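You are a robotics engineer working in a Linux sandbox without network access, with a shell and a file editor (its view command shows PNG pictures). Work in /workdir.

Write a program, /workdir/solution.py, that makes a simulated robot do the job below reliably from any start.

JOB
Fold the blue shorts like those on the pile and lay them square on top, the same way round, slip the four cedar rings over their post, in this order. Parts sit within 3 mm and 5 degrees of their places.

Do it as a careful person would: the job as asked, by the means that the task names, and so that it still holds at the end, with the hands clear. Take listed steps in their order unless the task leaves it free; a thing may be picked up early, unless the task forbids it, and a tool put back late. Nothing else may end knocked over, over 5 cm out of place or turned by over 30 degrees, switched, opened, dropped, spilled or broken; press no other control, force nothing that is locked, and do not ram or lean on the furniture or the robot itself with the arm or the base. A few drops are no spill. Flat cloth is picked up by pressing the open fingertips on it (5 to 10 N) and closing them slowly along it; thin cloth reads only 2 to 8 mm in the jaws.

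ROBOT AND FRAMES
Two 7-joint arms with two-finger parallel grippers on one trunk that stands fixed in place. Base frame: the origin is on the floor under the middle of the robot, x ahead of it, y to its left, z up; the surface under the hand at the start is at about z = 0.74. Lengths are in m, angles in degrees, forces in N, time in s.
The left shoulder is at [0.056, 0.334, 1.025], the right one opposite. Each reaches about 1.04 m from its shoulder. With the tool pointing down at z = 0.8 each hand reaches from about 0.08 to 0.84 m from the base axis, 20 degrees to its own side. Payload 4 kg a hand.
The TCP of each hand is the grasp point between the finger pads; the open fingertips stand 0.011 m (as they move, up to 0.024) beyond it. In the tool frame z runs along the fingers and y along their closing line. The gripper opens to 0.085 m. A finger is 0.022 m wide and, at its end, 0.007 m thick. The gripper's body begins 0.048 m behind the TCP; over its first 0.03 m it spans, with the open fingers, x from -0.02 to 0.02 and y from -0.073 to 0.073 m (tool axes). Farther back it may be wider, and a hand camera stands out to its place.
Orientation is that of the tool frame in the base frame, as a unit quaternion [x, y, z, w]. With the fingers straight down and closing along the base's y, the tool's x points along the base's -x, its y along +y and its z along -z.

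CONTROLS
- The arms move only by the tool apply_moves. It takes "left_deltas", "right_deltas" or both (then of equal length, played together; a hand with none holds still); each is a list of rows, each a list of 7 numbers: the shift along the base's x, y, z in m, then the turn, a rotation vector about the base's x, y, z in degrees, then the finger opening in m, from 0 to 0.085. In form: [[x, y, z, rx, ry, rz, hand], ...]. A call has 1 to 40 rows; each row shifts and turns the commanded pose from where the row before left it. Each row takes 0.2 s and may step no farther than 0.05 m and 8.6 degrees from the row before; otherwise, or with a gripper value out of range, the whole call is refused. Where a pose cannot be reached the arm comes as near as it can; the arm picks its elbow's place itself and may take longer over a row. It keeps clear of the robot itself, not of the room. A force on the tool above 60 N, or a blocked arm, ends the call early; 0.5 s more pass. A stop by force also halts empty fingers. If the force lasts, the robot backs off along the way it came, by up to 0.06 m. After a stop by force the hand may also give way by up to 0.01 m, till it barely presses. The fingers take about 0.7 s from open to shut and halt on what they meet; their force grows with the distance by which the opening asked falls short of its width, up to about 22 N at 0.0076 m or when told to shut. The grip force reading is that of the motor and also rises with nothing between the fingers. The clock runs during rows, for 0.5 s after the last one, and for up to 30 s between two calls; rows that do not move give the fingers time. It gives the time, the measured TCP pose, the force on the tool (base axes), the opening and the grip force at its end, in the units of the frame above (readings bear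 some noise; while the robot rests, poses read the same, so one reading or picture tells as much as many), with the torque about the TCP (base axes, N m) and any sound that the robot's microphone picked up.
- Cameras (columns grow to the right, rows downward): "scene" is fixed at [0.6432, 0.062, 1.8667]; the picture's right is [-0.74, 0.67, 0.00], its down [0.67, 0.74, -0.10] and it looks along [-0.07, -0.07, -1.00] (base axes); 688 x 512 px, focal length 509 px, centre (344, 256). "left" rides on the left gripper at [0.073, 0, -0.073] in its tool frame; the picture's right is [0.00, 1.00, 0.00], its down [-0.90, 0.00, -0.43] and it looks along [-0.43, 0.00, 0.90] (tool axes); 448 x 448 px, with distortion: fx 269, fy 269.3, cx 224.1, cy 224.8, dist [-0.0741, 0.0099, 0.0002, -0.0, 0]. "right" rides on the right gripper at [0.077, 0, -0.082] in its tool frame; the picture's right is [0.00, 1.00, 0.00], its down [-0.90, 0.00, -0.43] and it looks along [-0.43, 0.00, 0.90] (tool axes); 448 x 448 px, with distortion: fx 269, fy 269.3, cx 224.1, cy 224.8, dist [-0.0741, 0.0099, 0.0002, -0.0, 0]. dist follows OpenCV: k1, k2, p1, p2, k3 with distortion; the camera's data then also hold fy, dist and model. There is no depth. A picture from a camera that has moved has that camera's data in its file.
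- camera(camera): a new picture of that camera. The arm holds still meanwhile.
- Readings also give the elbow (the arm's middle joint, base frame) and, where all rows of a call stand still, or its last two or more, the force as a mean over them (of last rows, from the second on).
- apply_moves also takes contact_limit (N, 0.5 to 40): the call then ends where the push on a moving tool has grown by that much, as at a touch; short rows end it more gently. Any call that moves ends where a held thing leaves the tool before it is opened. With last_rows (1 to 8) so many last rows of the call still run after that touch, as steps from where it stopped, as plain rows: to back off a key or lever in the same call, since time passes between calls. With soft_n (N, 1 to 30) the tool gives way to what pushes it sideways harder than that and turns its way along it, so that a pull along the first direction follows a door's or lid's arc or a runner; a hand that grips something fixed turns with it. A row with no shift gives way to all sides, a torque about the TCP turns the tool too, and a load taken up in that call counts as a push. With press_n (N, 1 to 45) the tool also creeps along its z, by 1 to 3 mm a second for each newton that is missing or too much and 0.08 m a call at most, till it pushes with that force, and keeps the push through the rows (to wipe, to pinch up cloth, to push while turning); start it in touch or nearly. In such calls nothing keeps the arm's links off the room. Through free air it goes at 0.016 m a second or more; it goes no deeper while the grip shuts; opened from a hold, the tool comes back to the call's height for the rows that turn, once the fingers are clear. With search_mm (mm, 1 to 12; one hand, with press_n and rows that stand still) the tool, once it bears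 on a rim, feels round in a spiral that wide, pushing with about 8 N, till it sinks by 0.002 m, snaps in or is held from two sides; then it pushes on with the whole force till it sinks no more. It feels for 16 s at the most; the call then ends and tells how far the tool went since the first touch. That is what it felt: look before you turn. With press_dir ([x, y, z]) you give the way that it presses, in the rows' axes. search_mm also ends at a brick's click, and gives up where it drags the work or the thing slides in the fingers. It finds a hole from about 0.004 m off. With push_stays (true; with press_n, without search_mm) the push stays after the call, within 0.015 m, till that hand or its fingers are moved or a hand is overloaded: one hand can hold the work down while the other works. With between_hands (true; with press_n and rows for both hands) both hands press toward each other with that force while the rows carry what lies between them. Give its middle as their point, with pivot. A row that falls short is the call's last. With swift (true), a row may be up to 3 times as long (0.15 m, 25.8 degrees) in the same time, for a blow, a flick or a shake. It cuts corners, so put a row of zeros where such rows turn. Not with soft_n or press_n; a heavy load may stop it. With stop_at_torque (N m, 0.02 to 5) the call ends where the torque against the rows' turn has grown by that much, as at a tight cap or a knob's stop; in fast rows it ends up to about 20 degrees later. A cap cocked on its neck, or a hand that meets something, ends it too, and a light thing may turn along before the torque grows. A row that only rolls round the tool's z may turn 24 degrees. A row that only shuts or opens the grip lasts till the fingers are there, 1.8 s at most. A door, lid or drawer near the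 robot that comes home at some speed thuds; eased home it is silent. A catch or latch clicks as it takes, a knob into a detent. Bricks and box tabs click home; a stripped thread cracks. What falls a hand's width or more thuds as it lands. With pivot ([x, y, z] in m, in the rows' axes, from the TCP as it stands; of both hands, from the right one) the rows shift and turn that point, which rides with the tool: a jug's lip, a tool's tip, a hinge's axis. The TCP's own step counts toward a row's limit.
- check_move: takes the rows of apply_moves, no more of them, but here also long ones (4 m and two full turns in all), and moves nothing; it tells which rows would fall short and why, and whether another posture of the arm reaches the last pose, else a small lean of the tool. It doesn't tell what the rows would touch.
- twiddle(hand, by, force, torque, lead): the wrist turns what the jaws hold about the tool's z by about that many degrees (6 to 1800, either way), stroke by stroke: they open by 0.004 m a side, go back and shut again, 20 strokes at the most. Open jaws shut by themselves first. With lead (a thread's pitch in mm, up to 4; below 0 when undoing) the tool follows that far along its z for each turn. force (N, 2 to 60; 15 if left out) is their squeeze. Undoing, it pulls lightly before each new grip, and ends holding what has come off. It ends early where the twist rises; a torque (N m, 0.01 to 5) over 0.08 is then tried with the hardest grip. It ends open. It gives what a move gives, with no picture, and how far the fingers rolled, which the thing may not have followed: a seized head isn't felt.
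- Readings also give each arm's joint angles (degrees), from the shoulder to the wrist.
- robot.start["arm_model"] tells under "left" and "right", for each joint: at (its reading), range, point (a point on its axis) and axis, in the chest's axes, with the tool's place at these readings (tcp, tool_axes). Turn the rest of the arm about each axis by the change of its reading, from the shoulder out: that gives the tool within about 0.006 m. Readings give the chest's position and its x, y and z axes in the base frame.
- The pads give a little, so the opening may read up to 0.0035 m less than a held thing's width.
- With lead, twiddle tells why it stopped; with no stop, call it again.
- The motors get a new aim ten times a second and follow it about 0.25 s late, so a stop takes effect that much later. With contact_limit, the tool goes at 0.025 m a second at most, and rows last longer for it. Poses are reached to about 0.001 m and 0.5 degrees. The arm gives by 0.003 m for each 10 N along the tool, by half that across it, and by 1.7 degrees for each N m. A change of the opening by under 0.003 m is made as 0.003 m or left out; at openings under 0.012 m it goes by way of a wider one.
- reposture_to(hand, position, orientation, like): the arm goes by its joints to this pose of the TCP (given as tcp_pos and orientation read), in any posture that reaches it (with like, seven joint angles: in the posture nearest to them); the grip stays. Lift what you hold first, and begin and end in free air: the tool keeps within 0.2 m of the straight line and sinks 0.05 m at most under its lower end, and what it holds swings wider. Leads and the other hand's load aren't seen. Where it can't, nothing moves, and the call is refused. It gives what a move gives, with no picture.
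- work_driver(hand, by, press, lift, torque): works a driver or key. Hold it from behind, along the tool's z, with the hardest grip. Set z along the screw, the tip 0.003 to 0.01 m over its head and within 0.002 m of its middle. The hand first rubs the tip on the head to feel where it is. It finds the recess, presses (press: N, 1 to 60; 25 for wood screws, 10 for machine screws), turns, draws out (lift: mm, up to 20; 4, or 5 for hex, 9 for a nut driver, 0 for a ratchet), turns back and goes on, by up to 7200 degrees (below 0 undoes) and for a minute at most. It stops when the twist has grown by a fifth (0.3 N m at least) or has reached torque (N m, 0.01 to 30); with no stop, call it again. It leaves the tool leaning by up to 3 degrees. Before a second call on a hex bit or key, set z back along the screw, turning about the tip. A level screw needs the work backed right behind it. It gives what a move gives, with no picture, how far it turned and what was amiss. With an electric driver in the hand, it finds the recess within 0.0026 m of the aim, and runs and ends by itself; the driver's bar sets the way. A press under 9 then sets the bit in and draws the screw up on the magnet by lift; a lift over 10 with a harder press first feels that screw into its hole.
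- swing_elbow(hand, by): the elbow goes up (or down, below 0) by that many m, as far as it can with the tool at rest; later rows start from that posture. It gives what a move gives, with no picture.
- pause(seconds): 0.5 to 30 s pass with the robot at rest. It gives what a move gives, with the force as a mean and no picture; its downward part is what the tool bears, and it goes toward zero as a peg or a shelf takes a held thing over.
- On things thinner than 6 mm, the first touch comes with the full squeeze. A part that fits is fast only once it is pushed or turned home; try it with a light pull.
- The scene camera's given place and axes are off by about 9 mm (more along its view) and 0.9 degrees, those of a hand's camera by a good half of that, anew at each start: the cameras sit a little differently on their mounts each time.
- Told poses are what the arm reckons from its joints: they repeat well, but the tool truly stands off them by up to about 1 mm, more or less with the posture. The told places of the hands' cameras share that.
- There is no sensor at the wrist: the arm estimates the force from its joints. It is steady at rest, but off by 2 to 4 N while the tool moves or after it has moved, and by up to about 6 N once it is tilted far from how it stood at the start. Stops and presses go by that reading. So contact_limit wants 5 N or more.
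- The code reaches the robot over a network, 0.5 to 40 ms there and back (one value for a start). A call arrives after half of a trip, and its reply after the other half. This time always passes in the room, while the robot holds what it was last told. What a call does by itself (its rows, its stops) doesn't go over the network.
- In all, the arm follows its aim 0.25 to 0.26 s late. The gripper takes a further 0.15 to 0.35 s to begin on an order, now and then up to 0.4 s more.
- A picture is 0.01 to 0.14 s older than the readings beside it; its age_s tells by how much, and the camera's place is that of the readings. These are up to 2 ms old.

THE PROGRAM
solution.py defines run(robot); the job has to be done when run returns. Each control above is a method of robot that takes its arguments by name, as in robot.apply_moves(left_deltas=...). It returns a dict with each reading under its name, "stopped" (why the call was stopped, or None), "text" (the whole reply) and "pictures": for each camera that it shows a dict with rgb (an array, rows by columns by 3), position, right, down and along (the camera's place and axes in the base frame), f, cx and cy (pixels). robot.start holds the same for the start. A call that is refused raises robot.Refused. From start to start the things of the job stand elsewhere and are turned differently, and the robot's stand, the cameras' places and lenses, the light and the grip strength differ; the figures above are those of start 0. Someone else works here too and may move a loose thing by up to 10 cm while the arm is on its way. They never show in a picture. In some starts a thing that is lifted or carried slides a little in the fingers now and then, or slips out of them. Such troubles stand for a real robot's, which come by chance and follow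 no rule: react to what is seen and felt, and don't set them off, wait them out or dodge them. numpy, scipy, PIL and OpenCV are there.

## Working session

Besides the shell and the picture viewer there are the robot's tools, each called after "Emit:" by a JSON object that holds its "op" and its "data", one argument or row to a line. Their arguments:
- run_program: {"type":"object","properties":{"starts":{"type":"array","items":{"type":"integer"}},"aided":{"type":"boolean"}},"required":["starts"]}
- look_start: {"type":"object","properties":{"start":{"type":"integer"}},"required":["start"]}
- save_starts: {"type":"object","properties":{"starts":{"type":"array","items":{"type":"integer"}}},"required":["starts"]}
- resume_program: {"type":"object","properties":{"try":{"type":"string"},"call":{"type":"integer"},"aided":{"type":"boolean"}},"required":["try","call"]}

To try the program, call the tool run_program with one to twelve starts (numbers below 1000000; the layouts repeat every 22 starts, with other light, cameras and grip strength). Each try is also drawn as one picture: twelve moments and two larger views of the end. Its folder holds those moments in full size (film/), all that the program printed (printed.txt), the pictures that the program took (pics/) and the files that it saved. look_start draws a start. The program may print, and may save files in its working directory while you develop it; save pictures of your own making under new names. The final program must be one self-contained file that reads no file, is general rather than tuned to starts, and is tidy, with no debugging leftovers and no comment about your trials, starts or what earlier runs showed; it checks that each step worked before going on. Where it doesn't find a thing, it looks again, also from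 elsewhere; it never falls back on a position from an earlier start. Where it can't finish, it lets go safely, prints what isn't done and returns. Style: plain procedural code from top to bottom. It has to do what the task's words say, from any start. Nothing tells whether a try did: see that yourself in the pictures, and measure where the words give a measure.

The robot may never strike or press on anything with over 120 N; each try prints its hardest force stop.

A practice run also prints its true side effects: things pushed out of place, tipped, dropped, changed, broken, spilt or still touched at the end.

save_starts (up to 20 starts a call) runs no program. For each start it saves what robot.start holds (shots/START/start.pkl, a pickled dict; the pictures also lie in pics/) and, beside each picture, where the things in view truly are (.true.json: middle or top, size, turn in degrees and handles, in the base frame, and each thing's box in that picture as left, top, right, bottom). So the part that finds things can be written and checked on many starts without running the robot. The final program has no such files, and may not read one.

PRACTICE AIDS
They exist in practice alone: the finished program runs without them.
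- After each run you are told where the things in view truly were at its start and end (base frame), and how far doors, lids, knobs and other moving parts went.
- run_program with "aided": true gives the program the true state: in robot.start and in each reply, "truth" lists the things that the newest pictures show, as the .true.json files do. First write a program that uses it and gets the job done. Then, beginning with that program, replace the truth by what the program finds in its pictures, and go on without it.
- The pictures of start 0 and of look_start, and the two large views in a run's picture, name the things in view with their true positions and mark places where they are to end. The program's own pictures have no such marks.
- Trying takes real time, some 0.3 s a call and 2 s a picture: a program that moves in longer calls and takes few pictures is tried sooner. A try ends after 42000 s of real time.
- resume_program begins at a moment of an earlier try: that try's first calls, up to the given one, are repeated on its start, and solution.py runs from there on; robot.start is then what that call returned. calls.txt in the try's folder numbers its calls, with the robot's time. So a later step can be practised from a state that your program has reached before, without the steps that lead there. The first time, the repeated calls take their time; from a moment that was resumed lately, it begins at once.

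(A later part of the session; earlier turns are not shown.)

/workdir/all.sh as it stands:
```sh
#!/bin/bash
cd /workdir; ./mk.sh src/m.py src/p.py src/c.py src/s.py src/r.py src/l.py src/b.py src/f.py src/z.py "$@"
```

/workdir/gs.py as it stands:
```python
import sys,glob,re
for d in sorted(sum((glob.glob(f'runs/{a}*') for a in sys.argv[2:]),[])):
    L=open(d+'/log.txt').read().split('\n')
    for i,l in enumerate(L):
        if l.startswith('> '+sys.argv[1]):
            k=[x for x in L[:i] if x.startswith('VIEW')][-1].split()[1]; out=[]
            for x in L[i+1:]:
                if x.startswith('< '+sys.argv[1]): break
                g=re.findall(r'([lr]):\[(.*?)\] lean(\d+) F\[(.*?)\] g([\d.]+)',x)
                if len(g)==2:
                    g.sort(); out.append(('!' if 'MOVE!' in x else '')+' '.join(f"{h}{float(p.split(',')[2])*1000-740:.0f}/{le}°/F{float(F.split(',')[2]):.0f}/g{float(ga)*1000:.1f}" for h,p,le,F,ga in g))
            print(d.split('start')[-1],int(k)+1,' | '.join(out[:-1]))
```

Emit:
{"op": "run_program", "data": {
  "starts": [5024,5025,5026,5027,5028,5029,5030,5031,5032,5033,5034,5035],
  "aided": true
}}

```text
start 5024: the program ran to its end; ended at 985 s after 434 calls; force stops 0; side effects: none; picture: runs/029_start5024/film.png
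truly, at the start (base frame, m): blue shorts middle [0.663, -0.101, 0.766], its own corners (two of the hem, then the upper outer ends) [[0.694, -0.026, 0.741], [0.693, -0.202, 0.741], [0.659, -0.09, 0.761], [0.689, -0.082, 0.768]], the middle of its top edge [0.707, -0.031, 0.764], 21% lying open; ring post middle [0.673, 0.292, 0.782], turned 134.0 degrees; cedar ring middle [0.49, 0.452, 0.747], turned -100.0 degrees; cedar ring middle [0.72, 0.121, 0.747], turned -12.0 degrees; cedar ring middle [0.518, -0.332, 0.747], turned 40.0 degrees; cedar ring middle [0.459, -0.517, 0.747], turned -85.0 degrees
truly, at the end (base frame, m): blue shorts middle [0.716, -0.433, 0.784], its own corners (two of the hem, then the upper outer ends) [[0.805, -0.557, 0.774], [0.805, -0.537, 0.799], [0.857, -0.456, 0.774], [0.838, -0.484, 0.774]], the middle of its top edge [0.843, -0.33, 0.8], 29% lying open; ring post middle [0.674, 0.293, 0.782], turned 136.0 degrees; cedar ring middle [0.673, 0.293, 0.763], turned -119.0 degrees; cedar ring middle [0.674, 0.293, 0.778], turned 1.0 degrees; cedar ring middle [0.674, 0.294, 0.808], turned 88.0 degrees; cedar ring middle [0.673, 0.293, 0.793], turned 2.0 degrees; folded shorts middle [0.731, -0.45, 0.764], turned -81.0 degrees

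start 5025: the program ran to its end; ended at 662 s after 249 calls; force stops 0; side effects: garden shorts pile was pushed out of place; picture: runs/029_start5025/film.png
truly, at the start (base frame, m): blue shorts middle [0.729, -0.045, 0.766], its own corners (two of the hem, then the upper outer ends) [[0.761, 0.029, 0.741], [0.757, -0.147, 0.741], [0.725, -0.034, 0.761], [0.755, -0.026, 0.768]], the middle of its top edge [0.774, 0.024, 0.764], 21% lying open; ring post middle [0.737, 0.387, 0.782], turned -162.0 degrees; cedar ring middle [0.557, 0.298, 0.747], turned -118.0 degrees; cedar ring middle [0.636, 0.182, 0.747], turned -151.0 degrees; cedar ring middle [0.578, -0.354, 0.747], turned 61.0 degrees; cedar ring middle [0.55, -0.151, 0.747], turned 99.0 degrees
truly, at the end (base frame, m): blue shorts middle [0.74, 0.326, 0.749], its own corners (two of the hem, then the upper outer ends) [[0.898, 0.204, 0.741], [0.567, 0.049, 0.75], [0.508, 0.487, 0.76], [0.857, 0.583, 0.75]], the middle of its top edge [0.687, 0.534, 0.748], 70% lying open; ring post middle [0.757, 0.652, 0.782], turned -142.0 degrees; cedar ring middle [0.977, -0.29, 0.747], turned -164.0 degrees; cedar ring middle [0.639, 0.671, 0.747], turned -105.0 degrees; cedar ring middle [0.538, 0.632, 0.747], turned 175.0 degrees; folded shorts middle [0.638, -0.427, 0.764], turned -82.0 degrees; folded shorts middle [0.632, -0.425, 0.748], turned -85.0 degrees
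EXC

start 5026: the program ran to its end; ended at 682 s after 250 calls; force stops 0; side effects: garden shorts pile was pushed out of place; picture: runs/029_start5026/film.png
truly, at the start (base frame, m): blue shorts middle [0.517, -0.508, 0.766], its own corners (two of the hem, then the upper outer ends) [[0.57, -0.448, 0.741], [0.513, -0.614, 0.741], [0.516, -0.496, 0.761], [0.548, -0.498, 0.768]], the middle of its top edge [0.581, -0.457, 0.764], 21% lying open; ring post middle [0.764, -0.334, 0.782], turned 92.0 degrees; cedar ring middle [0.615, -0.188, 0.747], turned -102.0 degrees; cedar ring middle [0.724, -0.197, 0.747], turned 117.0 degrees; cedar ring middle [0.342, -0.513, 0.747], turned -31.0 degrees; cedar ring middle [0.092, -0.848, 0.747], turned -116.0 degrees
truly, at the end (base frame, m): blue shorts middle [0.842, -0.339, 0.75], its own corners (two of the hem, then the upper outer ends) [[0.656, -0.276, 0.742], [0.87, -0.682, 0.756], [0.686, -0.265, 0.751], [0.842, -0.106, 0.748]], the middle of its top edge [0.704, -0.213, 0.743], 51% lying open; ring post middle [0.576, -0.842, 0.782], turned 49.0 degrees; cedar ring middle [0.121, -0.759, 0.747], turned 170.0 degrees; cedar ring middle [0.009, -0.9, 0.747], turned 10.0 degrees; cedar ring middle [-0.076, -0.928, 0.747], turned -94.0 degrees; cedar ring middle [0.092, -0.848, 0.747], turned -116.0 degrees
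EXC

start 5027: the program ran to its end; ended at 716 s after 265 calls; force stops 0; side effects: garden shorts pile was pushed out of place; picture: runs/029_start5027/film.png
truly, at the start (base frame, m): blue shorts middle [0.687, -0.011, 0.766], its own corners (two of the hem, then the upper outer ends) [[0.717, 0.064, 0.741], [0.719, -0.112, 0.741], [0.683, 0.0, 0.761], [0.713, 0.009, 0.768]], the middle of its top edge [0.73, 0.06, 0.764], 21% lying open; ring post middle [0.757, 0.383, 0.782], turned -147.0 degrees; cedar ring middle [0.489, 0.226, 0.747], turned -121.0 degrees; cedar ring middle [0.625, 0.482, 0.747], turned -3.0 degrees; cedar ring middle [0.537, -0.319, 0.747], turned -75.0 degrees; cedar ring middle [0.492, -0.492, 0.747], turned 117.0 degrees
truly, at the end (base frame, m): blue shorts middle [0.763, 0.006, 0.756], its own corners (two of the hem, then the upper outer ends) [[0.968, 0.105, 0.741], [0.906, 0.073, 0.753], [0.469, -0.027, 0.773], [0.791, -0.116, 0.759]], the middle of its top edge [0.63, -0.078, 0.745], 34% lying open; ring post middle [0.69, 0.639, 0.782], turned -125.0 degrees; cedar ring middle [0.49, 0.679, 0.747], turned -67.0 degrees; cedar ring middle [0.57, 0.639, 0.747], turned 14.0 degrees; cedar ring middle [0.81, 0.658, 0.747], turned -157.0 degrees
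EXC

start 5028: the program ran to its end; ended at 732 s after 329 calls; force stops 0; side effects: none; picture: runs/029_start5028/film.png
truly, at the start (base frame, m): blue shorts middle [0.685, -0.014, 0.766], its own corners (two of the hem, then the upper outer ends) [[0.722, 0.058, 0.741], [0.707, -0.118, 0.741], [0.682, -0.003, 0.761], [0.713, 0.003, 0.768]], the middle of its top edge [0.735, 0.051, 0.764], 21% lying open; ring post middle [0.725, 0.314, 0.782], turned 163.0 degrees; cedar ring middle [0.562, 0.135, 0.747], turned -126.0 degrees; cedar ring middle [0.513, 0.339, 0.747], turned -83.0 degrees; cedar ring middle [0.524, -0.181, 0.747], turned 107.0 degrees; cedar ring middle [0.512, -0.401, 0.747], turned 39.0 degrees
truly, at the end (base frame, m): blue shorts middle [0.8, -0.445, 0.783], its own corners (two of the hem, then the upper outer ends) [[0.931, -0.543, 0.775], [0.907, -0.571, 0.777], [0.921, -0.465, 0.791], [0.936, -0.451, 0.773]], the middle of its top edge [0.918, -0.323, 0.79], 29% lying open; ring post middle [0.725, 0.314, 0.782], turned 163.0 degrees; cedar ring middle [0.725, 0.313, 0.763], turned -106.0 degrees; cedar ring middle [0.724, 0.314, 0.778], turned -91.0 degrees; cedar ring middle [0.724, 0.314, 0.793], turned 134.0 degrees; cedar ring middle [0.725, 0.314, 0.808], turned 74.0 degrees

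start 5029: the program ran to its end; ended at 822 s after 331 calls; force stops 0; side effects: garden shorts pile was pushed out of place; picture: runs/029_start5029/film.png
truly, at the start (base frame, m): blue shorts middle [0.564, 0.532, 0.766], its own corners (two of the hem, then the upper outer ends) [[0.516, 0.597, 0.741], [0.667, 0.506, 0.741], [0.552, 0.534, 0.761], [0.561, 0.564, 0.768]], the middle of its top edge [0.527, 0.606, 0.764], 21% lying open; ring post middle [0.263, 0.916, 0.782], turned -98.0 degrees; cedar ring middle [0.299, 0.79, 0.747], turned -150.0 degrees; cedar ring middle [0.287, 0.652, 0.747], turned 84.0 degrees; cedar ring middle [0.638, 0.212, 0.747], turned 120.0 degrees; cedar ring middle [0.832, 0.059, 0.747], turned -141.0 degrees
truly, at the end (base frame, m): blue shorts middle [0.583, 0.42, 0.753], its own corners (two of the hem, then the upper outer ends) [[0.68, 0.5, 0.747], [0.423, 0.707, 0.751], [0.482, 0.258, 0.756], [0.692, 0.207, 0.778]], the middle of its top edge [0.545, 0.258, 0.766], 54% lying open; ring post middle [0.143, 0.91, 0.782], turned -87.0 degrees; cedar ring middle [0.028, 0.967, 0.747], turned -119.0 degrees; cedar ring middle [0.213, 0.783, 0.747], turned 100.0 degrees; cedar ring middle [0.198, 1.022, 0.747], turned -149.0 degrees; cedar ring middle [0.354, 1.007, 0.747], turned -55.0 degrees
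EXC

start 5030: the program ran to its end; ended at 706 s after 269 calls; force stops 0; side effects: garden shorts pile was pushed out of place; picture: runs/029_start5030/film.png
truly, at the start (base frame, m): blue shorts middle [0.595, 0.501, 0.766], its own corners (two of the hem, then the upper outer ends) [[0.565, 0.575, 0.741], [0.689, 0.45, 0.741], [0.584, 0.505, 0.761], [0.6, 0.533, 0.768]], the middle of its top edge [0.577, 0.581, 0.764], 21% lying open; ring post middle [0.405, 0.7, 0.782], turned -164.0 degrees; cedar ring middle [0.295, 0.58, 0.747], turned 172.0 degrees; cedar ring middle [0.349, 0.821, 0.747], turned -31.0 degrees; cedar ring middle [0.756, 0.406, 0.747], turned 129.0 degrees; cedar ring middle [0.565, 0.268, 0.747], turned 0.0 degrees
truly, at the end (base frame, m): blue shorts middle [0.512, 0.565, 0.747], its own corners (two of the hem, then the upper outer ends) [[0.776, 0.442, 0.743], [0.411, 0.925, 0.741], [0.262, 0.489, 0.741], [0.511, 0.302, 0.746]], the middle of its top edge [0.373, 0.402, 0.747], 75% lying open; ring post middle [0.228, 0.795, 0.782], turned -140.0 degrees; cedar ring middle [0.072, 0.924, 0.747], turned -144.0 degrees; cedar ring middle [0.185, 0.924, 0.747], turned -12.0 degrees; cedar ring middle [0.284, 0.909, 0.747], turned -167.0 degrees; cedar ring middle [0.1, 0.838, 0.747], turned 93.0 degrees
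EXC

start 5031: the program ran to its end; ended at 649 s after 292 calls; force stops 0; side effects: none; picture: runs/029_start5031/film.png
truly, at the start (base frame, m): blue shorts middle [0.669, -0.053, 0.766], its own corners (two of the hem, then the upper outer ends) [[0.68, 0.027, 0.741], [0.725, -0.144, 0.741], [0.662, -0.044, 0.761], [0.69, -0.028, 0.768]], the middle of its top edge [0.694, 0.025, 0.764], 21% lying open; ring post middle [0.701, 0.129, 0.782], turned 98.0 degrees; cedar ring middle [0.521, 0.267, 0.747], turned -153.0 degrees; cedar ring middle [0.642, 0.226, 0.747], turned 14.0 degrees; cedar ring middle [0.485, -0.502, 0.747], turned -27.0 degrees; cedar ring middle [0.501, -0.229, 0.747], turned 37.0 degrees
truly, at the end (base frame, m): blue shorts middle [0.804, -0.447, 0.784], its own corners (two of the hem, then the upper outer ends) [[0.905, -0.573, 0.778], [0.853, -0.597, 0.784], [0.949, -0.5, 0.796], [0.929, -0.503, 0.774]], the middle of its top edge [0.944, -0.339, 0.782], 29% lying open; ring post middle [0.705, 0.132, 0.782], turned 99.0 degrees; cedar ring middle [0.705, 0.132, 0.763], turned 2.0 degrees; cedar ring middle [0.706, 0.133, 0.778], turned 28.0 degrees; cedar ring middle [0.706, 0.132, 0.808], turned 57.0 degrees

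start 5032: the program ran to its end; ended at 601 s after 258 calls; force stops 0; side effects: none; picture: runs/029_start5032/film.png
truly, at the start (base frame, m): blue shorts middle [0.647, -0.102, 0.766], its own corners (two of the hem, then the upper outer ends) [[0.677, -0.027, 0.741], [0.679, -0.203, 0.741], [0.643, -0.091, 0.761], [0.673, -0.082, 0.768]], the middle of its top edge [0.69, -0.031, 0.764], 21% lying open; ring post middle [0.543, 0.178, 0.782], turned -157.0 degrees; cedar ring middle [0.7, 0.181, 0.747], turned 41.0 degrees; cedar ring middle [0.549, 0.302, 0.747], turned 83.0 degrees; cedar ring middle [0.463, -0.684, 0.747], turned 51.0 degrees; cedar ring middle [0.493, -0.492, 0.747], turned 9.0 degrees; folded shorts middle [0.723, -0.429, 0.764], turned -69.0 degrees; folded shorts middle [0.71, -0.419, 0.748], turned -72.0 degrees
truly, at the end (base frame, m): blue shorts middle [0.707, -0.416, 0.784], its own corners (two of the hem, then the upper outer ends) [[0.839, -0.5, 0.786], [0.832, -0.536, 0.783], [0.852, -0.43, 0.791], [0.838, -0.405, 0.777]], the middle of its top edge [0.797, -0.276, 0.786], 28% lying open; ring post middle [0.545, 0.179, 0.782], turned -157.0 degrees; cedar ring middle [0.545, 0.179, 0.778], turned 50.0 degrees; cedar ring middle [0.544, 0.178, 0.763], turned 57.0 degrees; cedar ring middle [0.544, 0.179, 0.808], turned 138.0 degrees; cedar ring middle [0.545, 0.178, 0.793], turned 75.0 degrees; folded shorts middle [0.723, -0.429, 0.764], turned -69.0 degrees

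start 5033: the program ran to its end; ended at 637 s after 292 calls; force stops 0; side effects: none; picture: runs/029_start5033/film.png
truly, at the start (base frame, m): blue shorts middle [0.719, -0.075, 0.766], its own corners (two of the hem, then the upper outer ends) [[0.773, -0.015, 0.741], [0.715, -0.181, 0.741], [0.719, -0.063, 0.761], [0.75, -0.065, 0.768]], the middle of its top edge [0.784, -0.024, 0.764], 21% lying open; ring post middle [0.605, 0.384, 0.782], turned 100.0 degrees; cedar ring middle [0.584, 0.074, 0.747], turned 121.0 degrees; cedar ring middle [0.743, 0.15, 0.747], turned 152.0 degrees; cedar ring middle [0.43, -0.171, 0.747], turned -14.0 degrees; cedar ring middle [0.563, -0.553, 0.747], turned 87.0 degrees
truly, at the end (base frame, m): blue shorts middle [0.774, -0.497, 0.785], its own corners (two of the hem, then the upper outer ends) [[0.888, -0.607, 0.782], [0.859, -0.629, 0.785], [0.911, -0.545, 0.784], [0.873, -0.536, 0.782]], the middle of its top edge [0.903, -0.386, 0.792], 28% lying open; ring post middle [0.605, 0.384, 0.782], turned 100.0 degrees; cedar ring middle [0.605, 0.383, 0.778], turned 135.0 degrees; cedar ring middle [0.604, 0.383, 0.763], turned 172.0 degrees; cedar ring middle [0.606, 0.384, 0.808], turned 13.0 degrees; cedar ring middle [0.605, 0.383, 0.793], turned 160.0 degrees

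start 5034: the program ran to its end; ended at 642 s after 287 calls; force stops 0; side effects: none; picture: runs/029_start5034/film.png
truly, at the start (base frame, m): blue shorts middle [0.666, -0.055, 0.766], its own corners (two of the hem, then the upper outer ends) [[0.679, 0.024, 0.741], [0.719, -0.148, 0.741], [0.659, -0.046, 0.761], [0.687, -0.031, 0.768]], the middle of its top edge [0.693, 0.022, 0.764], 21% lying open; ring post middle [0.608, 0.124, 0.782], turned -167.0 degrees; cedar ring middle [0.617, 0.387, 0.747], turned 166.0 degrees; cedar ring middle [0.497, 0.033, 0.747], turned 57.0 degrees; cedar ring middle [0.535, -0.269, 0.747], turned -165.0 degrees; cedar ring middle [0.512, -0.655, 0.747], turned 3.0 degrees
truly, at the end (base frame, m): blue shorts middle [0.781, -0.527, 0.783], its own corners (two of the hem, then the upper outer ends) [[0.916, -0.614, 0.782], [0.905, -0.631, 0.785], [0.926, -0.528, 0.803], [0.929, -0.5, 0.777]], the middle of its top edge [0.845, -0.364, 0.794], 28% lying open; ring post middle [0.611, 0.126, 0.782], turned -167.0 degrees; cedar ring middle [0.612, 0.127, 0.808], turned 80.0 degrees

start 5035: the program ran to its end; ended at 751 s after 294 calls; force stops 0; side effects: garden shorts pile was pushed out of place; picture: runs/029_start5035/film.png
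truly, at the start (base frame, m): blue shorts middle [0.67, -0.098, 0.766], its own corners (two of the hem, then the upper outer ends) [[0.691, -0.02, 0.741], [0.714, -0.195, 0.741], [0.664, -0.088, 0.761], [0.693, -0.076, 0.768]], the middle of its top edge [0.705, -0.023, 0.764], 21% lying open; ring post middle [0.535, 0.29, 0.782], turned 96.0 degrees; cedar ring middle [0.615, 0.15, 0.747], turned -29.0 degrees; cedar ring middle [0.72, 0.357, 0.747], turned -98.0 degrees; cedar ring middle [0.555, -0.345, 0.747], turned -166.0 degrees; cedar ring middle [0.581, -0.59, 0.747], turned 66.0 degrees
truly, at the end (base frame, m): blue shorts middle [0.651, -0.081, 0.76], its own corners (two of the hem, then the upper outer ends) [[0.721, -0.246, 0.762], [0.749, -0.191, 0.741], [0.715, 0.032, 0.742], [0.622, 0.13, 0.741]], the middle of its top edge [0.593, 0.109, 0.757], 33% lying open; ring post middle [0.571, 0.619, 0.782], turned 130.0 degrees; cedar ring middle [0.49, -0.763, 0.747], turned 150.0 degrees
EXC
```

```bash
cd /workdir; export OMP_NUM_THREADS=1; cat ops.py; python ops.py 029 2>&1 | cut -c1-420; cat nk.py nv.py
```

```text
# one line per run: the operations and their outcome
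import sys,glob,re
for d in sorted(glob.glob(f'/workdir/runs/{sys.argv[1]}_*'),key=lambda d:int(d.split('start')[-1])):
    out=[]
    try: L=open(d+'/log.txt').read().split('\n')
    except Exception: continue
    for l in L:
        g=re.match(r'> (open_out|spread|halve|fold_across|stack|take_up|fetch|slide) real=(\d+)',l)
        if g: out.append(f"{g[1][:5]}@{int(g[2])//60}")
        g=re.match(r'VIEW (\d+) pic \d+ (\S+)',l)
        if g: out.append(f"[{g[1]}]")
        g=re.match(r'< tauten ([\d.]+)',l)
        if g: out.append('w'+g[1][1:4])
        if l.startswith('< grip False'): out.append('MISS')
        if l.startswith('< lay False'): out.append('SLIP')
        if 'Traceback' in l: out.append('EXC')
        if 'TRAVEL!' in l: out.append('T!')
        if 'MOVE!' in l and out and 'contact' not in l: out.append('!')
    print(d.split('start')[-1],*out)
5024 T! [1] [2] [3] [4] [5] open_@12 ! w.43 [6] sprea@31 ! w.27 [7] halve@40 slide@40 slide@41 ! w.42 [8] [9] stack@50 ! ! [10] take_@65 ! [11] open_@71 ! w.33 [12] open_@77 ! w.36 [13] sprea@87 w.31 [14] halve@94 slide@94 slide@95 ! w.39 [15] [16] stack@102 ! ! [17] [18] [19] [20]
5025 [1] [2] ! ! ! [3] [4] open_@12 ! w.44 [5] sprea@30 ! w.29 [6] halve@40 slide@40 slide@41 ! w.41 [7] [8] stack@51 ! ! [9] take_@66 ! [10] open_@71 ! w.38 SLIP [11] open_@77 w.47 [12] open_@88 w.47 [13] open_@95 w.46 [14] EXC
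5026 [1] [2] ! [3] open_@10 ! w.40 ! ! [4] ! [5] [6] sprea@30 w.32 [7] open_@40 ! w.44 [8] open_@48 ! w.44 [9] sprea@58 ! w.29 [10] halve@66 slide@66 slide@67 w.43 [11] [12] stack@76 ! ! ! ! [13] take_@92 ! [14] open_@98 w.46 [15] EXC
5027 [1] [2] ! ! [3] [4] open_@14 ! w.43 [5] sprea@31 w.32 [6] halve@40 slide@40 slide@41 ! w.42 [7] [8] stack@49 ! ! [9] take_@63 ! [10] open_@69 w.47 [11] open_@76 ! w.42 [12] open_@84 w.47 [13] sprea@92 w.31 ! SLIP [14] open_@99 ! w.44 ! SLIP [15] EXC
5028 [1] [2] ! ! [3] [4] open_@16 ! w.42 [5] sprea@34 ! w.28 [6] halve@42 slide@42 slide@42 ! ! w.42 [7] [8] stack@53 ! ! [9] [10] [11] ! !
5029 [1] [2] [3] [4] [5] [6] [7] [8] [9] [10] open_@19 ! w.38 [11] sprea@35 w.32 [12] open_@43 ! w.41 [13] open_@52 ! w.42 [14] sprea@60 w.32 [15] halve@66 slide@66 slide@67 ! MISS [16] open_@69 fetch@69 [17] open_@71 ! w.43 [18] sprea@77 ! w.30 [19] halve@87 slide@87 slide@87 ! w.38 [20] [21] open_@97 fetch@97 [22] EXC
5030 [1] [2] ! [3] [4] [5] [6] [7] [8] open_@17 ! w.37 [9] sprea@32 w.32 [10] open_@42 fetch@42 [11] open_@45 ! w.43 ! [12] sprea@55 w.32 [13] halve@63 slide@63 slide@63 ! w.40 [14] [15] stack@72 ! ! [16] take_@86 ! [17] open_@92 ! w.43 [18] EXC
5031 [1] [2] ! ! ! ! [3] [4] open_@12 ! w.44 [5] sprea@28 ! w.30 [6] halve@39 slide@39 slide@40 ! w.43 [7] [8] stack@48 ! ! [9] [10] [11] [12]
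5032 [1] [2] [3] open_@10 ! w.43 [4] sprea@26 ! w.27 [5] halve@37 slide@37 slide@38 ! ! w.41 [6] [7] stack@46 ! ! [8]
5033 [1] [2] ! [3] [4] open_@13 ! w.42 [5] sprea@30 ! w.31 [6] halve@40 slide@40 slide@41 ! ! w.42 [7] [8] stack@49 ! ! [9] [10] [11] [12]
5034 [1] [2] ! ! [3] [4] open_@12 ! w.45 [5] sprea@28 w.32 [6] halve@38 slide@38 slide@39 ! w.42 [7] [8] stack@47 ! ! [9] [10] [11]
5035 [1] [2] ! ! ! [3] [4] [5] open_@13 ! w.42 [6] open_@31 ! w.41 [7] sprea@40 ! w.29 [8] halve@46 slide@46 slide@47 ! w.38 [9] take_@59 ! [10] open_@64 w.47 [11] open_@71 ! w.43 [12] sprea@76 ! w.29 [13] halve@84 slide@84 slide@85 ! w.38 [14] [15] stack@94 ! ! [16] take_@103 ! [17] EXC
# flat state before each halving: where the true top-edge middle lies, the grip gap and the strip's outcome
import sys,re,glob,pickle,cv2,numpy as np
from fake import module
from multiprocessing import Pool
def job(d):
    m=module(); L=open(d+'/log.txt').read().split('\n'); out=[]; m.now.update(pickle.load(open(d+'/world.pkl','rb')))
    def view(k):
        z=np.load(f'{d}/v{k:02d}.npz'); return m.read_cloth(m.grid(z['origin']+[.6,.6,0],.6,m.CELL),z['rgb'].astype(np.float32),z['mask']>0)
    for i,l in enumerate(L):
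        if l.startswith('> halve '):
            lead=l.split()[3]; V=[x for x in L[:i] if x.startswith('VIEW')][-1]; k=int(V.split()[1]); T=eval(V[V.index('{'):])
            v=view(k); w=m.find_waist(v,m.find_corners(v))
            if not w or not w['seam']: continue
            s,dn=w['seam']; e=m.leave(v,s,-dn); txt=''
            if T['neck']: n=np.array(T['neck']); txt=f"neck in {(n-e)@dn*1000:3.0f} z {n[2]*1000-740:2.0f}"
            g=next(j for j in range(i,len(L)) if L[j].startswith('< grip')); h=m.other(lead)[0]
            G=[re.search(h+r':\[.*? g([\d.]+)',x) for x in L[g-1:g+8]]; G=[round(float(x[1])*1000,1) for x in G if x][:4]
            ends=[p for p,_ in w['ends']]; sag=(s-np.mean(ends,0))@dn*1000 if len(ends)==2 else np.nan
            res=''
            j=next((j for j in range(i,len(L)) if L[j].startswith('< halve')),None)
            if j and L[j].startswith('< halve ['):
                jj=next((q for q in range(j,len(L)) if L[q].startswith('VIEW')),None)
                if jj:
                    v2=view(int(L[jj].split()[1])); o,a,r,_=m.fit_shape(v2,m.HALVED,[m.heading(np.array(eval(L[j][8:])))]); E=(v2['edge']-o)@np.c_[a,-m.leftward(a)]
                    sd=np.array([-cv2.pointPolygonTest(np.float32(m.HALVED),tuple(map(float,p)),True) for p in E]); res=f"out {sd[E[:,0]>.12].max()*1000:.0f}"
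            out.append(f"{d[5:].replace('start',''):9}:{k:2d} lead {lead[0]} edge-seam {m.span(e,s)*1000:3.0f} sag {sag:3.0f} {txt:18} gaps {G} {res}")
    return out
if __name__=='__main__':
    D=sorted(sum((glob.glob(f'runs/{a}*') for a in sys.argv[1:]),[]))
    with Pool(2) as p: print(*sum(p.map(job,D,1),[]),sep='\n')
# every judged stack of a run: strip before, and the top view after, in the pile's frame, with the judge's numbers
import sys,re,glob,pickle,cv2,numpy as np
from fake import module
from multiprocessing import Pool
def job(d):
    m=module(); L=open(d+'/log.txt').read().split('\n'); out=[]; m.now.update(pickle.load(open(d+'/world.pkl','rb')))
    def view(k):
        z=np.load(f'{d}/v{k:02d}.npz'); P=m.grid(z['origin']+[.6,.6,0],.6,m.CELL); return m.read_cloth(P,z['rgb'].astype(np.float32),z['mask']>0)
    def draw(v,o,a,rx,ry,S=1000):
        X=np.arange(rx[1],rx[0],-1/S); Y=np.arange(*ry,1/S); P=m.placed(np.stack(np.broadcast_arrays(X[:,None],Y[None,:]),-1),o,a)
        s=v['shade']; hp=s-cv2.GaussianBlur(s,(0,0),4); g=np.clip(150+hp*300+(s-np.median(s[v['mask']>0]))*130,0,255); g[v['mask']==0]=235; v['g']=g
        return cv2.cvtColor(m.sample(v,'g',P).astype(np.uint8),cv2.COLOR_GRAY2BGR),lambda p:np.round(np.c_[(p[:,1]-ry[0])*S,(rx[1]-p[:,0])*S]).astype(np.int32)
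    for i,l in enumerate(L):
        if l.startswith('PILEPOSE'):
            o,a=[np.array(eval(x)) for x in re.findall(r'\[.*?\]',l)]; V=[x for x in L[:i] if x.startswith('VIEW')][-1].split(); k=int(V[1]); v=view(k); bare=view(k-1); band=m.find_band(v)
            loc=lambda p:(p-o)@np.c_[a,-m.leftward(a)]
            E=loc(v['edge']); B=loc(bare['edge']); box=lambda E:np.round(1000*np.r_[-E[:,0].min(),E[:,0].max()-.26,-E[:,1].min(),E[:,1].max()-.294]).astype(int)
            beyond=np.minimum(np.c_[-E,E-(.26,.294)].max(1),m.sample(bare,'distance',v['edge'])); sl=np.hypot(*np.gradient(cv2.GaussianBlur(v['shade'],(0,0),1.5)))
            cr=sl[m.depth_in(v['points'],o,a,(.03,.2),(-.19,-.05))>0].mean()
            name=f"{d.split('start')[-1]}/{k}"
            txt=f"{name:8} {L[i-2][5]} seen n/f/l/r {box(E)} bare {box(B)} beyond {beyond.max()*1000:.0f} crease {cr:.3f} band {band is not None and round(1000*(loc(band)[:,0].mean()+.04-.26))}"
            im,px=draw(v,o,a,(-.06,.33),(-.05,.35),800); cv2.polylines(im,[px(m.PILE)],True,(0,0,255),1)
            if band is not None: cv2.polylines(im,[px(loc(band))],False,(0,200,0),1)
            cv2.putText(im,name+' '+L[i-2][5],(2,14),0,.5,(200,0,0),1,cv2.LINE_AA)
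            st=[x for x in L[:i] if x.startswith('> stack')][-1]; o2,a2=[np.array(eval(x)) for x in re.findall(r'\[.*?\]',st)[:2]]
            im2,px=draw(view(k-2),o2,a2,(-.26,.29),(-.04,.33),800*.39/.55); cv2.polylines(im2,[px(m.HALVED)],True,(0,0,255),1)
            out.append((txt,np.hstack([cv2.resize(im2,(210,312)),cv2.resize(im,(320,312))])))
    return out
if __name__=='__main__':
    D=sorted(sum((glob.glob(f'runs/{a}*') for a in sys.argv[1:]),[]))
    with Pool(2) as p: R=sum(p.map(job,D,1),[])
    print(*[r[0] for r in R],sep='\n'); ims=[r[1] for r in R]; ims+=[ims[0]*0]*(-len(ims)%3); cv2.imwrite('v/a.png',np.vstack([np.hstack(ims[k:k+3]) for k in range(0,len(ims),3)]))
```

```bash
cd /workdir; export OMP_NUM_THREADS=1; ./all.sh; python nv.py 029
```

```text
5024/10  F seen n/f/l/r [19  4  6 -1] bare [6 8 7 4] beyond 15 crease 0.019 band -25
5024/17  T seen n/f/l/r [ 9  4  7 -1] bare [6 9 7 5] beyond 6 crease 0.011 band 1
5025/9   F seen n/f/l/r [25  5  4 13] bare [7 9 8 5] beyond 25 crease 0.021 band -28
5026/13  F seen n/f/l/r [ 4  5 43 -2] bare [ 5 27 14  4] beyond 35 crease 0.018 band -15
5027/9   F seen n/f/l/r [10 39 61 -1] bare [7 7 5 4] beyond 59 crease 0.016 band -23
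5028/9   T seen n/f/l/r [ 7 13  5  0] bare [7 9 9 5] beyond 4 crease 0.016 band -20
5030/16  F seen n/f/l/r [10 -6 19  0] bare [6 1 4 4] beyond 15 crease 0.021 band -33
5031/9   T seen n/f/l/r [13  5  2  0] bare [7 8 7 5] beyond 6 crease 0.012 band -2
5032/8   T seen n/f/l/r [5 5 2 0] bare [7 9 7 5] beyond 0 crease 0.016 band -13
5033/9   T seen n/f/l/r [14  7  1 -1] bare [7 6 6 4] beyond 8 crease 0.012 band -15
5034/9   T seen n/f/l/r [12  3  0 -1] bare [6 6 5 4] beyond 6 crease 0.010 band -24
5035/16  F seen n/f/l/r [ 6 47 86 -2] bare [5 4 4 4] beyond 83 crease 0.014 band 3
```

View /workdir/v/a.png

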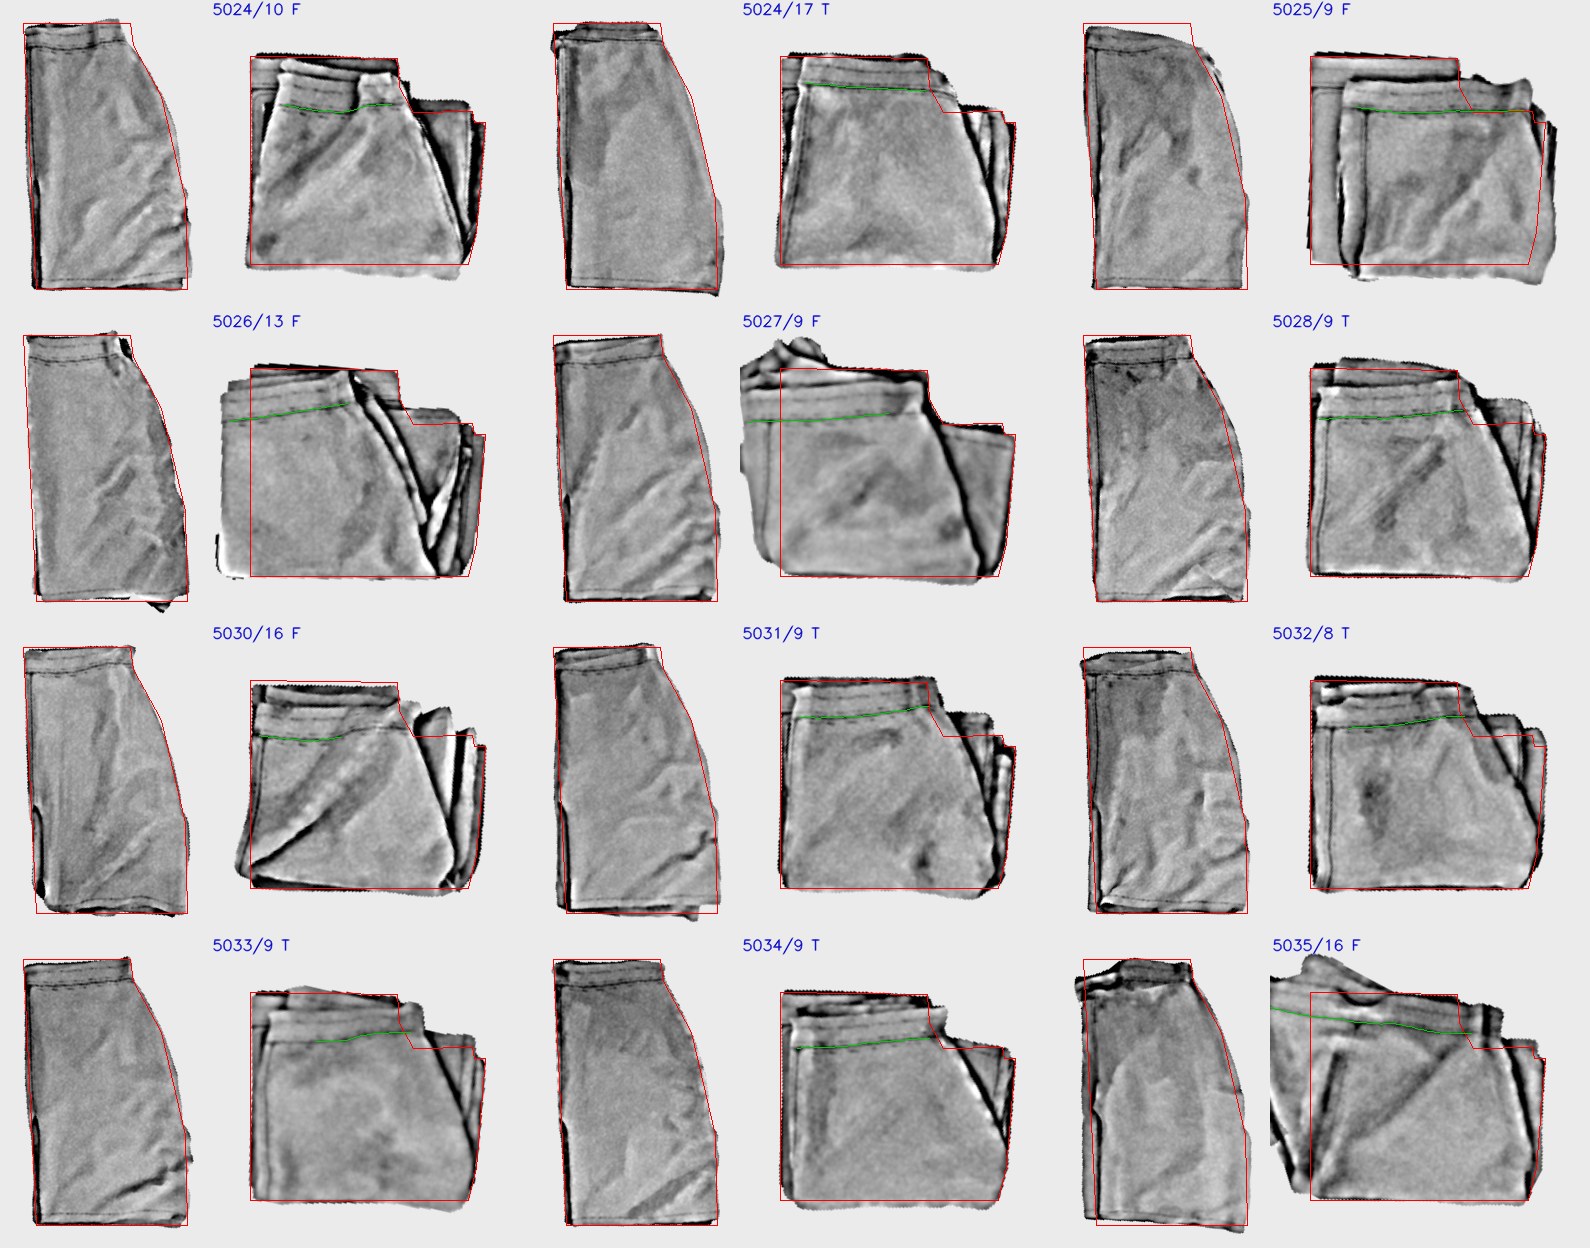

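```bash
cd /workdir; for s in 5025 5027 5026 5035 5030 5024 5031; do echo "== $s"; awk '/^> stack/{f=1} f{print} /^< stack/{if(f)exit}' runs/029_start$s/log.txt | cut -c1-260; done; python gs.py stack 029 2>&1 | tail -15
```

```text
== 5025
> stack real=3079 <view> [0.85, 0.062, 0.74] [0.658, -0.753, -0.0] 0.004
   move t=406.4 real=3147 l:[0.84, 0.047, 0.766] lean33 F[0.4, -0.2, 5.1] g0.0603 r:[0.659, -0.113, 0.755] lean5 F[0.0, 0.8, 3.5] g0.0853 
   move t=411.2 real=3325 l:[0.824, 0.036, 0.77] lean35 F[1.3, 2.8, 10.2] g0.0064 r:[0.684, -0.091, 0.769] lean14 F[3.7, 1.2, 8.1] g0.0099 
< grip True
> lay real=3325 right [0, [0.53, -0.412, 0.74], [-0.992, -0.125, -0.0]] 0.181 {'left': 0.244, 'right': 0.244}
   move t=417.7 real=3515 l:[0.505, -0.322, 0.805] lean47 F[6.2, 0.7, 10.8] g0.0032 r:[0.526, -0.512, 0.804] lean47 F[5.7, -2.0, 17.8] g0.0069 
   move t=420.0 real=3573 l:[0.462, -0.287, 0.89] lean46 F[2.3, 0.8, 0.9] g0.0853 r:[0.494, -0.561, 0.89] lean46 F[1.5, -1.2, -0.1] g0.0853 
< lay True
< stack True
== 5027
> stack real=2972 <view> [0.795, 0.146, 0.74] [0.748, -0.663, -0.0] 0.004
   move t=437.8 real=3026 l:[0.793, 0.127, 0.764] lean15 F[-0.9, -0.2, 3.2] g0.0605 r:[0.627, -0.051, 0.754] lean5 F[-1.7, -0.8, 1.0] g0.0851 
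   move t=444.3 real=3312 l:[0.781, 0.114, 0.77] lean19 F[0.3, 0.7, 7.0] g0.0073 r:[0.648, -0.029, 0.766] lean13 F[-2.8, -5.4, 5.2] g0.0088 
< grip True
> lay real=3312 right [0, [0.508, -0.33, 0.74], [-0.988, 0.154, 0.0]] 0.186 {'left': 0.244, 'right': 0.244}
   move t=451.8 real=3497 l:[0.51, -0.233, 0.803] lean47 F[4.7, -2.5, 4.0] g0.0032 r:[0.481, -0.426, 0.801] lean42 F[-0.7, -2.1, 0.4] g0.0053 
   move t=454.1 real=3539 l:[0.478, -0.191, 0.892] lean46 F[1.7, -0.1, -1.5] g0.0851 r:[0.445, -0.473, 0.9] lean42 F[-2.5, -3.3, -1.2] g0.0851 
< lay True
< stack True
== 5026
> stack real=4583 <view> [0.565, -0.168, 0.74] [0.753, 0.657, 0.0] 0.004
   move t=568.2 real=4615 l:[0.584, -0.18, 0.76] lean6 F[1.7, -1.6, 1.6] g0.0605 r:[0.732, -0.35, 0.755] lean5 F[-2.4, -1.1, 1.8] g0.0851 
   MOVE! t=574.6 real=4785 l:[0.576, -0.17, 0.765] lean9 F[-17.6, 24.6, 13.4] g0.0216 r:[0.71, -0.321, 0.766] lean14 F[-6.0, 4.1, 6.2] g0.0076 
< grip True
> lay real=4785 right [0, [0.301, -0.582, 0.74], [-0.995, -0.102, -0.0]] 0.194 {'left': 0.244, 'right': 0.244}
   MOVE! t=576.5 real=4917 l:[0.568, -0.164, 0.771] lean34 F[1.0, -0.6, 5.9] g0.0032 r:[0.684, -0.319, 0.83] lean17 F[-0.2, 2.4, -7.1] g0.0071 ['stopped in row 6 (left hand): the arm was blocked (hand on something outside); the commanded pose is now the measur
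   move t=582.5 real=5115 l:[0.281, -0.465, 0.816] lean82 F[2.8, -11.6, -1.3] g0.0032 r:[0.304, -0.682, 0.812] lean48 F[-0.2, 8.1, 5.2] g0.0076 
   move t=584.2 real=5169 l:[0.257, -0.391, 0.899] lean82 F[0.4, -1.2, 1.8] g0.0849 r:[0.271, -0.739, 0.898] lean46 F[-0.3, -0.4, 0.0] g0.0851 
< lay True
< stack True
== 5035
> stack real=5668 <view> [0.833, 0.121, 0.74] [0.777, -0.629, -0.0] 0.004
   move t=680.5 real=5698 l:[0.837, 0.113, 0.765] lean25 F[-1.1, -0.1, 5.2] g0.0605 r:[0.672, -0.088, 0.755] lean5 F[-2.3, 1.1, 3.2] g0.0853 
   move t=687.2 real=5854 l:[0.825, 0.102, 0.768] lean28 F[2.6, 1.6, 6.4] g0.0076 r:[0.692, -0.064, 0.766] lean14 F[0.6, 1.6, 4.8] g0.004 
< grip True
> lay real=5854 right [0, [0.531, -0.555, 0.74], [-0.883, -0.469, -0.0]] 0.204 {'left': 0.244, 'right': 0.244}
   move t=693.9 real=5995 l:[0.468, -0.459, 0.804] lean53 F[1.8, 2.3, 4.2] g0.0029 r:[0.569, -0.656, 0.801] lean47 F[0.5, 0.6, 5.0] g0.004 
   move t=696.2 real=6033 l:[0.42, -0.418, 0.899] lean53 F[-0.3, -0.2, 1.8] g0.0853 r:[0.558, -0.716, 0.896] lean46 F[-2.0, 0.7, -0.2] g0.085 
< lay True
< stack True
== 5030
> stack real=4376 <view> [0.642, 0.606, 0.74] [0.364, -0.932, -0.0] 0.004
   move t=596.0 real=4410 l:[0.631, 0.595, 0.762] lean6 F[-2.1, 0.3, 3.0] g0.0604 r:[0.404, 0.512, 0.76] lean44 F[-0.2, 2.2, 2.6] g0.0852 
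   move t=598.7 real=4470 l:[0.612, 0.586, 0.768] lean13 F[-1.6, -1.3, 10.7] g0.0036 r:[0.436, 0.509, 0.77] lean46 F[0.1, -0.9, 6.8] g0.0068 
< grip True
> lay real=4470 right [0, [0.764, 0.259, 0.74], [-0.916, 0.401, 0.0]] 0.181 {'left': 0.244, 'right': 0.244}
   move t=606.6 real=4645 l:[0.783, 0.351, 0.798] lean78 F[0.9, -2.5, 11.3] g0.0036 r:[0.711, 0.177, 0.805] lean47 F[3.2, 1.9, 4.5] g0.006 
   move t=608.5 real=4672 l:[0.746, 0.394, 0.889] lean77 F[-1.1, 0.2, -0.5] g0.0848 r:[0.66, 0.148, 0.899] lean47 F[0.5, 0.2, -2.6] g0.0852 
< lay True
< stack True
== 5024
> stack real=3029 <view> [0.796, 0.138, 0.74] [0.765, -0.644, -0.0] 0.004
   move t=400.0 real=3094 l:[0.797, 0.122, 0.765] lean17 F[-1.4, 1.8, 5.4] g0.0604 r:[0.635, -0.062, 0.755] lean5 F[0.4, 2.6, 3.1] g0.0851 
   move t=406.4 real=3338 l:[0.784, 0.11, 0.767] lean20 F[0.4, 2.7, 6.9] g0.0055 r:[0.656, -0.039, 0.769] lean14 F[1.3, 1.9, 8.6] g0.0072 
< grip True
> lay real=3338 right [0, [0.624, -0.464, 0.74], [-0.844, -0.537, -0.0]] 0.187 {'left': 0.244, 'right': 0.244}
   move t=413.3 real=3547 l:[0.558, -0.384, 0.804] lean52 F[1.4, -0.2, 3.6] g0.0032 r:[0.667, -0.553, 0.804] lean47 F[3.9, 8.0, 12.8] g0.0047 
   move t=415.6 real=3591 l:[0.505, -0.352, 0.898] lean52 F[-1.9, 1.5, 2.1] g0.0851 r:[0.659, -0.612, 0.89] lean46 F[-0.4, 2.0, 2.9] g0.0851 
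< lay True
< stack True
== 5031
> stack real=2910 <view> [0.791, 0.138, 0.74] [0.761, -0.649, -0.0] 0.004
   move t=417.4 real=2948 l:[0.795, 0.125, 0.766] lean16 F[-1.0, 2.0, 4.2] g0.0601 r:[0.628, -0.061, 0.754] lean5 F[3.9, 0.9, 0.9] g0.0853 
   move t=423.8 real=3264 l:[0.782, 0.11, 0.769] lean19 F[0.1, 2.0, 9.6] g0.0061 r:[0.649, -0.038, 0.766] lean14 F[0.7, -0.1, 4.4] g0.0061 
< grip True
> lay real=3264 right [0, [0.546, -0.512, 0.74], [-0.891, -0.455, -0.0]] 0.189 {'left': 0.244, 'right': 0.244}
   move t=430.8 real=3468 l:[0.489, -0.423, 0.804] lean52 F[3.3, -1.7, 1.2] g0.0036 r:[0.581, -0.607, 0.805] lean47 F[1.8, 3.7, 6.6] g0.0053 
   move t=432.4 real=3513 l:[0.438, -0.385, 0.894] lean51 F[0.7, -0.5, -1.9] g0.0853 r:[0.568, -0.666, 0.894] lean47 F[1.9, -0.2, -0.4] g0.0853 
< lay True
< stack True
5024 10 l25/17°/F5/g60.4 r15/5°/F3/g85.1 | l27/20°/F7/g5.5 r29/14°/F9/g7.2 | l64/52°/F4/g3.2 r64/47°/F13/g4.7
5024 17 l25/21°/F4/g60.4 r15/5°/F2/g85.1 | l27/24°/F6/g2.5 r27/13°/F8/g6.1 | l66/52°/F5/g2.5 r63/47°/F8/g5.1
5025 9 l26/33°/F5/g60.3 r15/5°/F4/g85.3 | l30/35°/F10/g6.4 r29/14°/F8/g9.9 | l65/47°/F11/g3.2 r64/47°/F18/g6.9
5026 13 l20/6°/F2/g60.5 r15/5°/F2/g85.1 | !l25/9°/F13/g21.6 r26/14°/F6/g7.6 | !l31/34°/F6/g3.2 r90/17°/F-7/g7.1 | l76/82°/F-1/g3.2 r72/48°/F5/g7.6
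5027 9 l24/15°/F3/g60.5 r14/5°/F1/g85.1 | l30/19°/F7/g7.3 r26/13°/F5/g8.8 | l63/47°/F4/g3.2 r61/42°/F0/g5.3
5028 9 l24/12°/F4/g60.0 r15/5°/F5/g85.2 | l27/17°/F6/g6.4 r26/13°/F8/g11.6 | l64/55°/F1/g2.4 r62/47°/F6/g11.6
5030 16 l22/6°/F3/g60.4 r20/44°/F3/g85.2 | l28/13°/F11/g3.6 r30/46°/F7/g6.8 | l58/78°/F11/g3.6 r65/47°/F4/g6.0
5031 9 l26/16°/F4/g60.1 r14/5°/F1/g85.3 | l29/19°/F10/g6.1 r26/14°/F4/g6.1 | l64/52°/F1/g3.6 r65/47°/F7/g5.3
5032 8 l24/19°/F4/g60.5 r14/5°/F2/g85.0 | l29/22°/F8/g5.8 r27/13°/F5/g9.4 | l65/49°/F7/g3.2 r64/47°/F6/g5.8
5033 9 l25/16°/F3/g60.5 r15/5°/F4/g85.3 | l27/19°/F5/g3.2 r29/14°/F10/g6.5 | l62/47°/F4/g2.7 r62/47°/F9/g5.1
5034 9 l25/17°/F3/g60.5 r15/5°/F3/g85.1 | l30/21°/F6/g4.8 r29/14°/F9/g6.1 | l62/53°/F1/g3.5 r62/47°/F10/g4.8
5035 16 l25/25°/F5/g60.5 r15/5°/F3/g85.3 | l28/28°/F6/g7.6 r26/14°/F5/g4.0 | l64/53°/F4/g2.9 r61/47°/F5/g4.0
```

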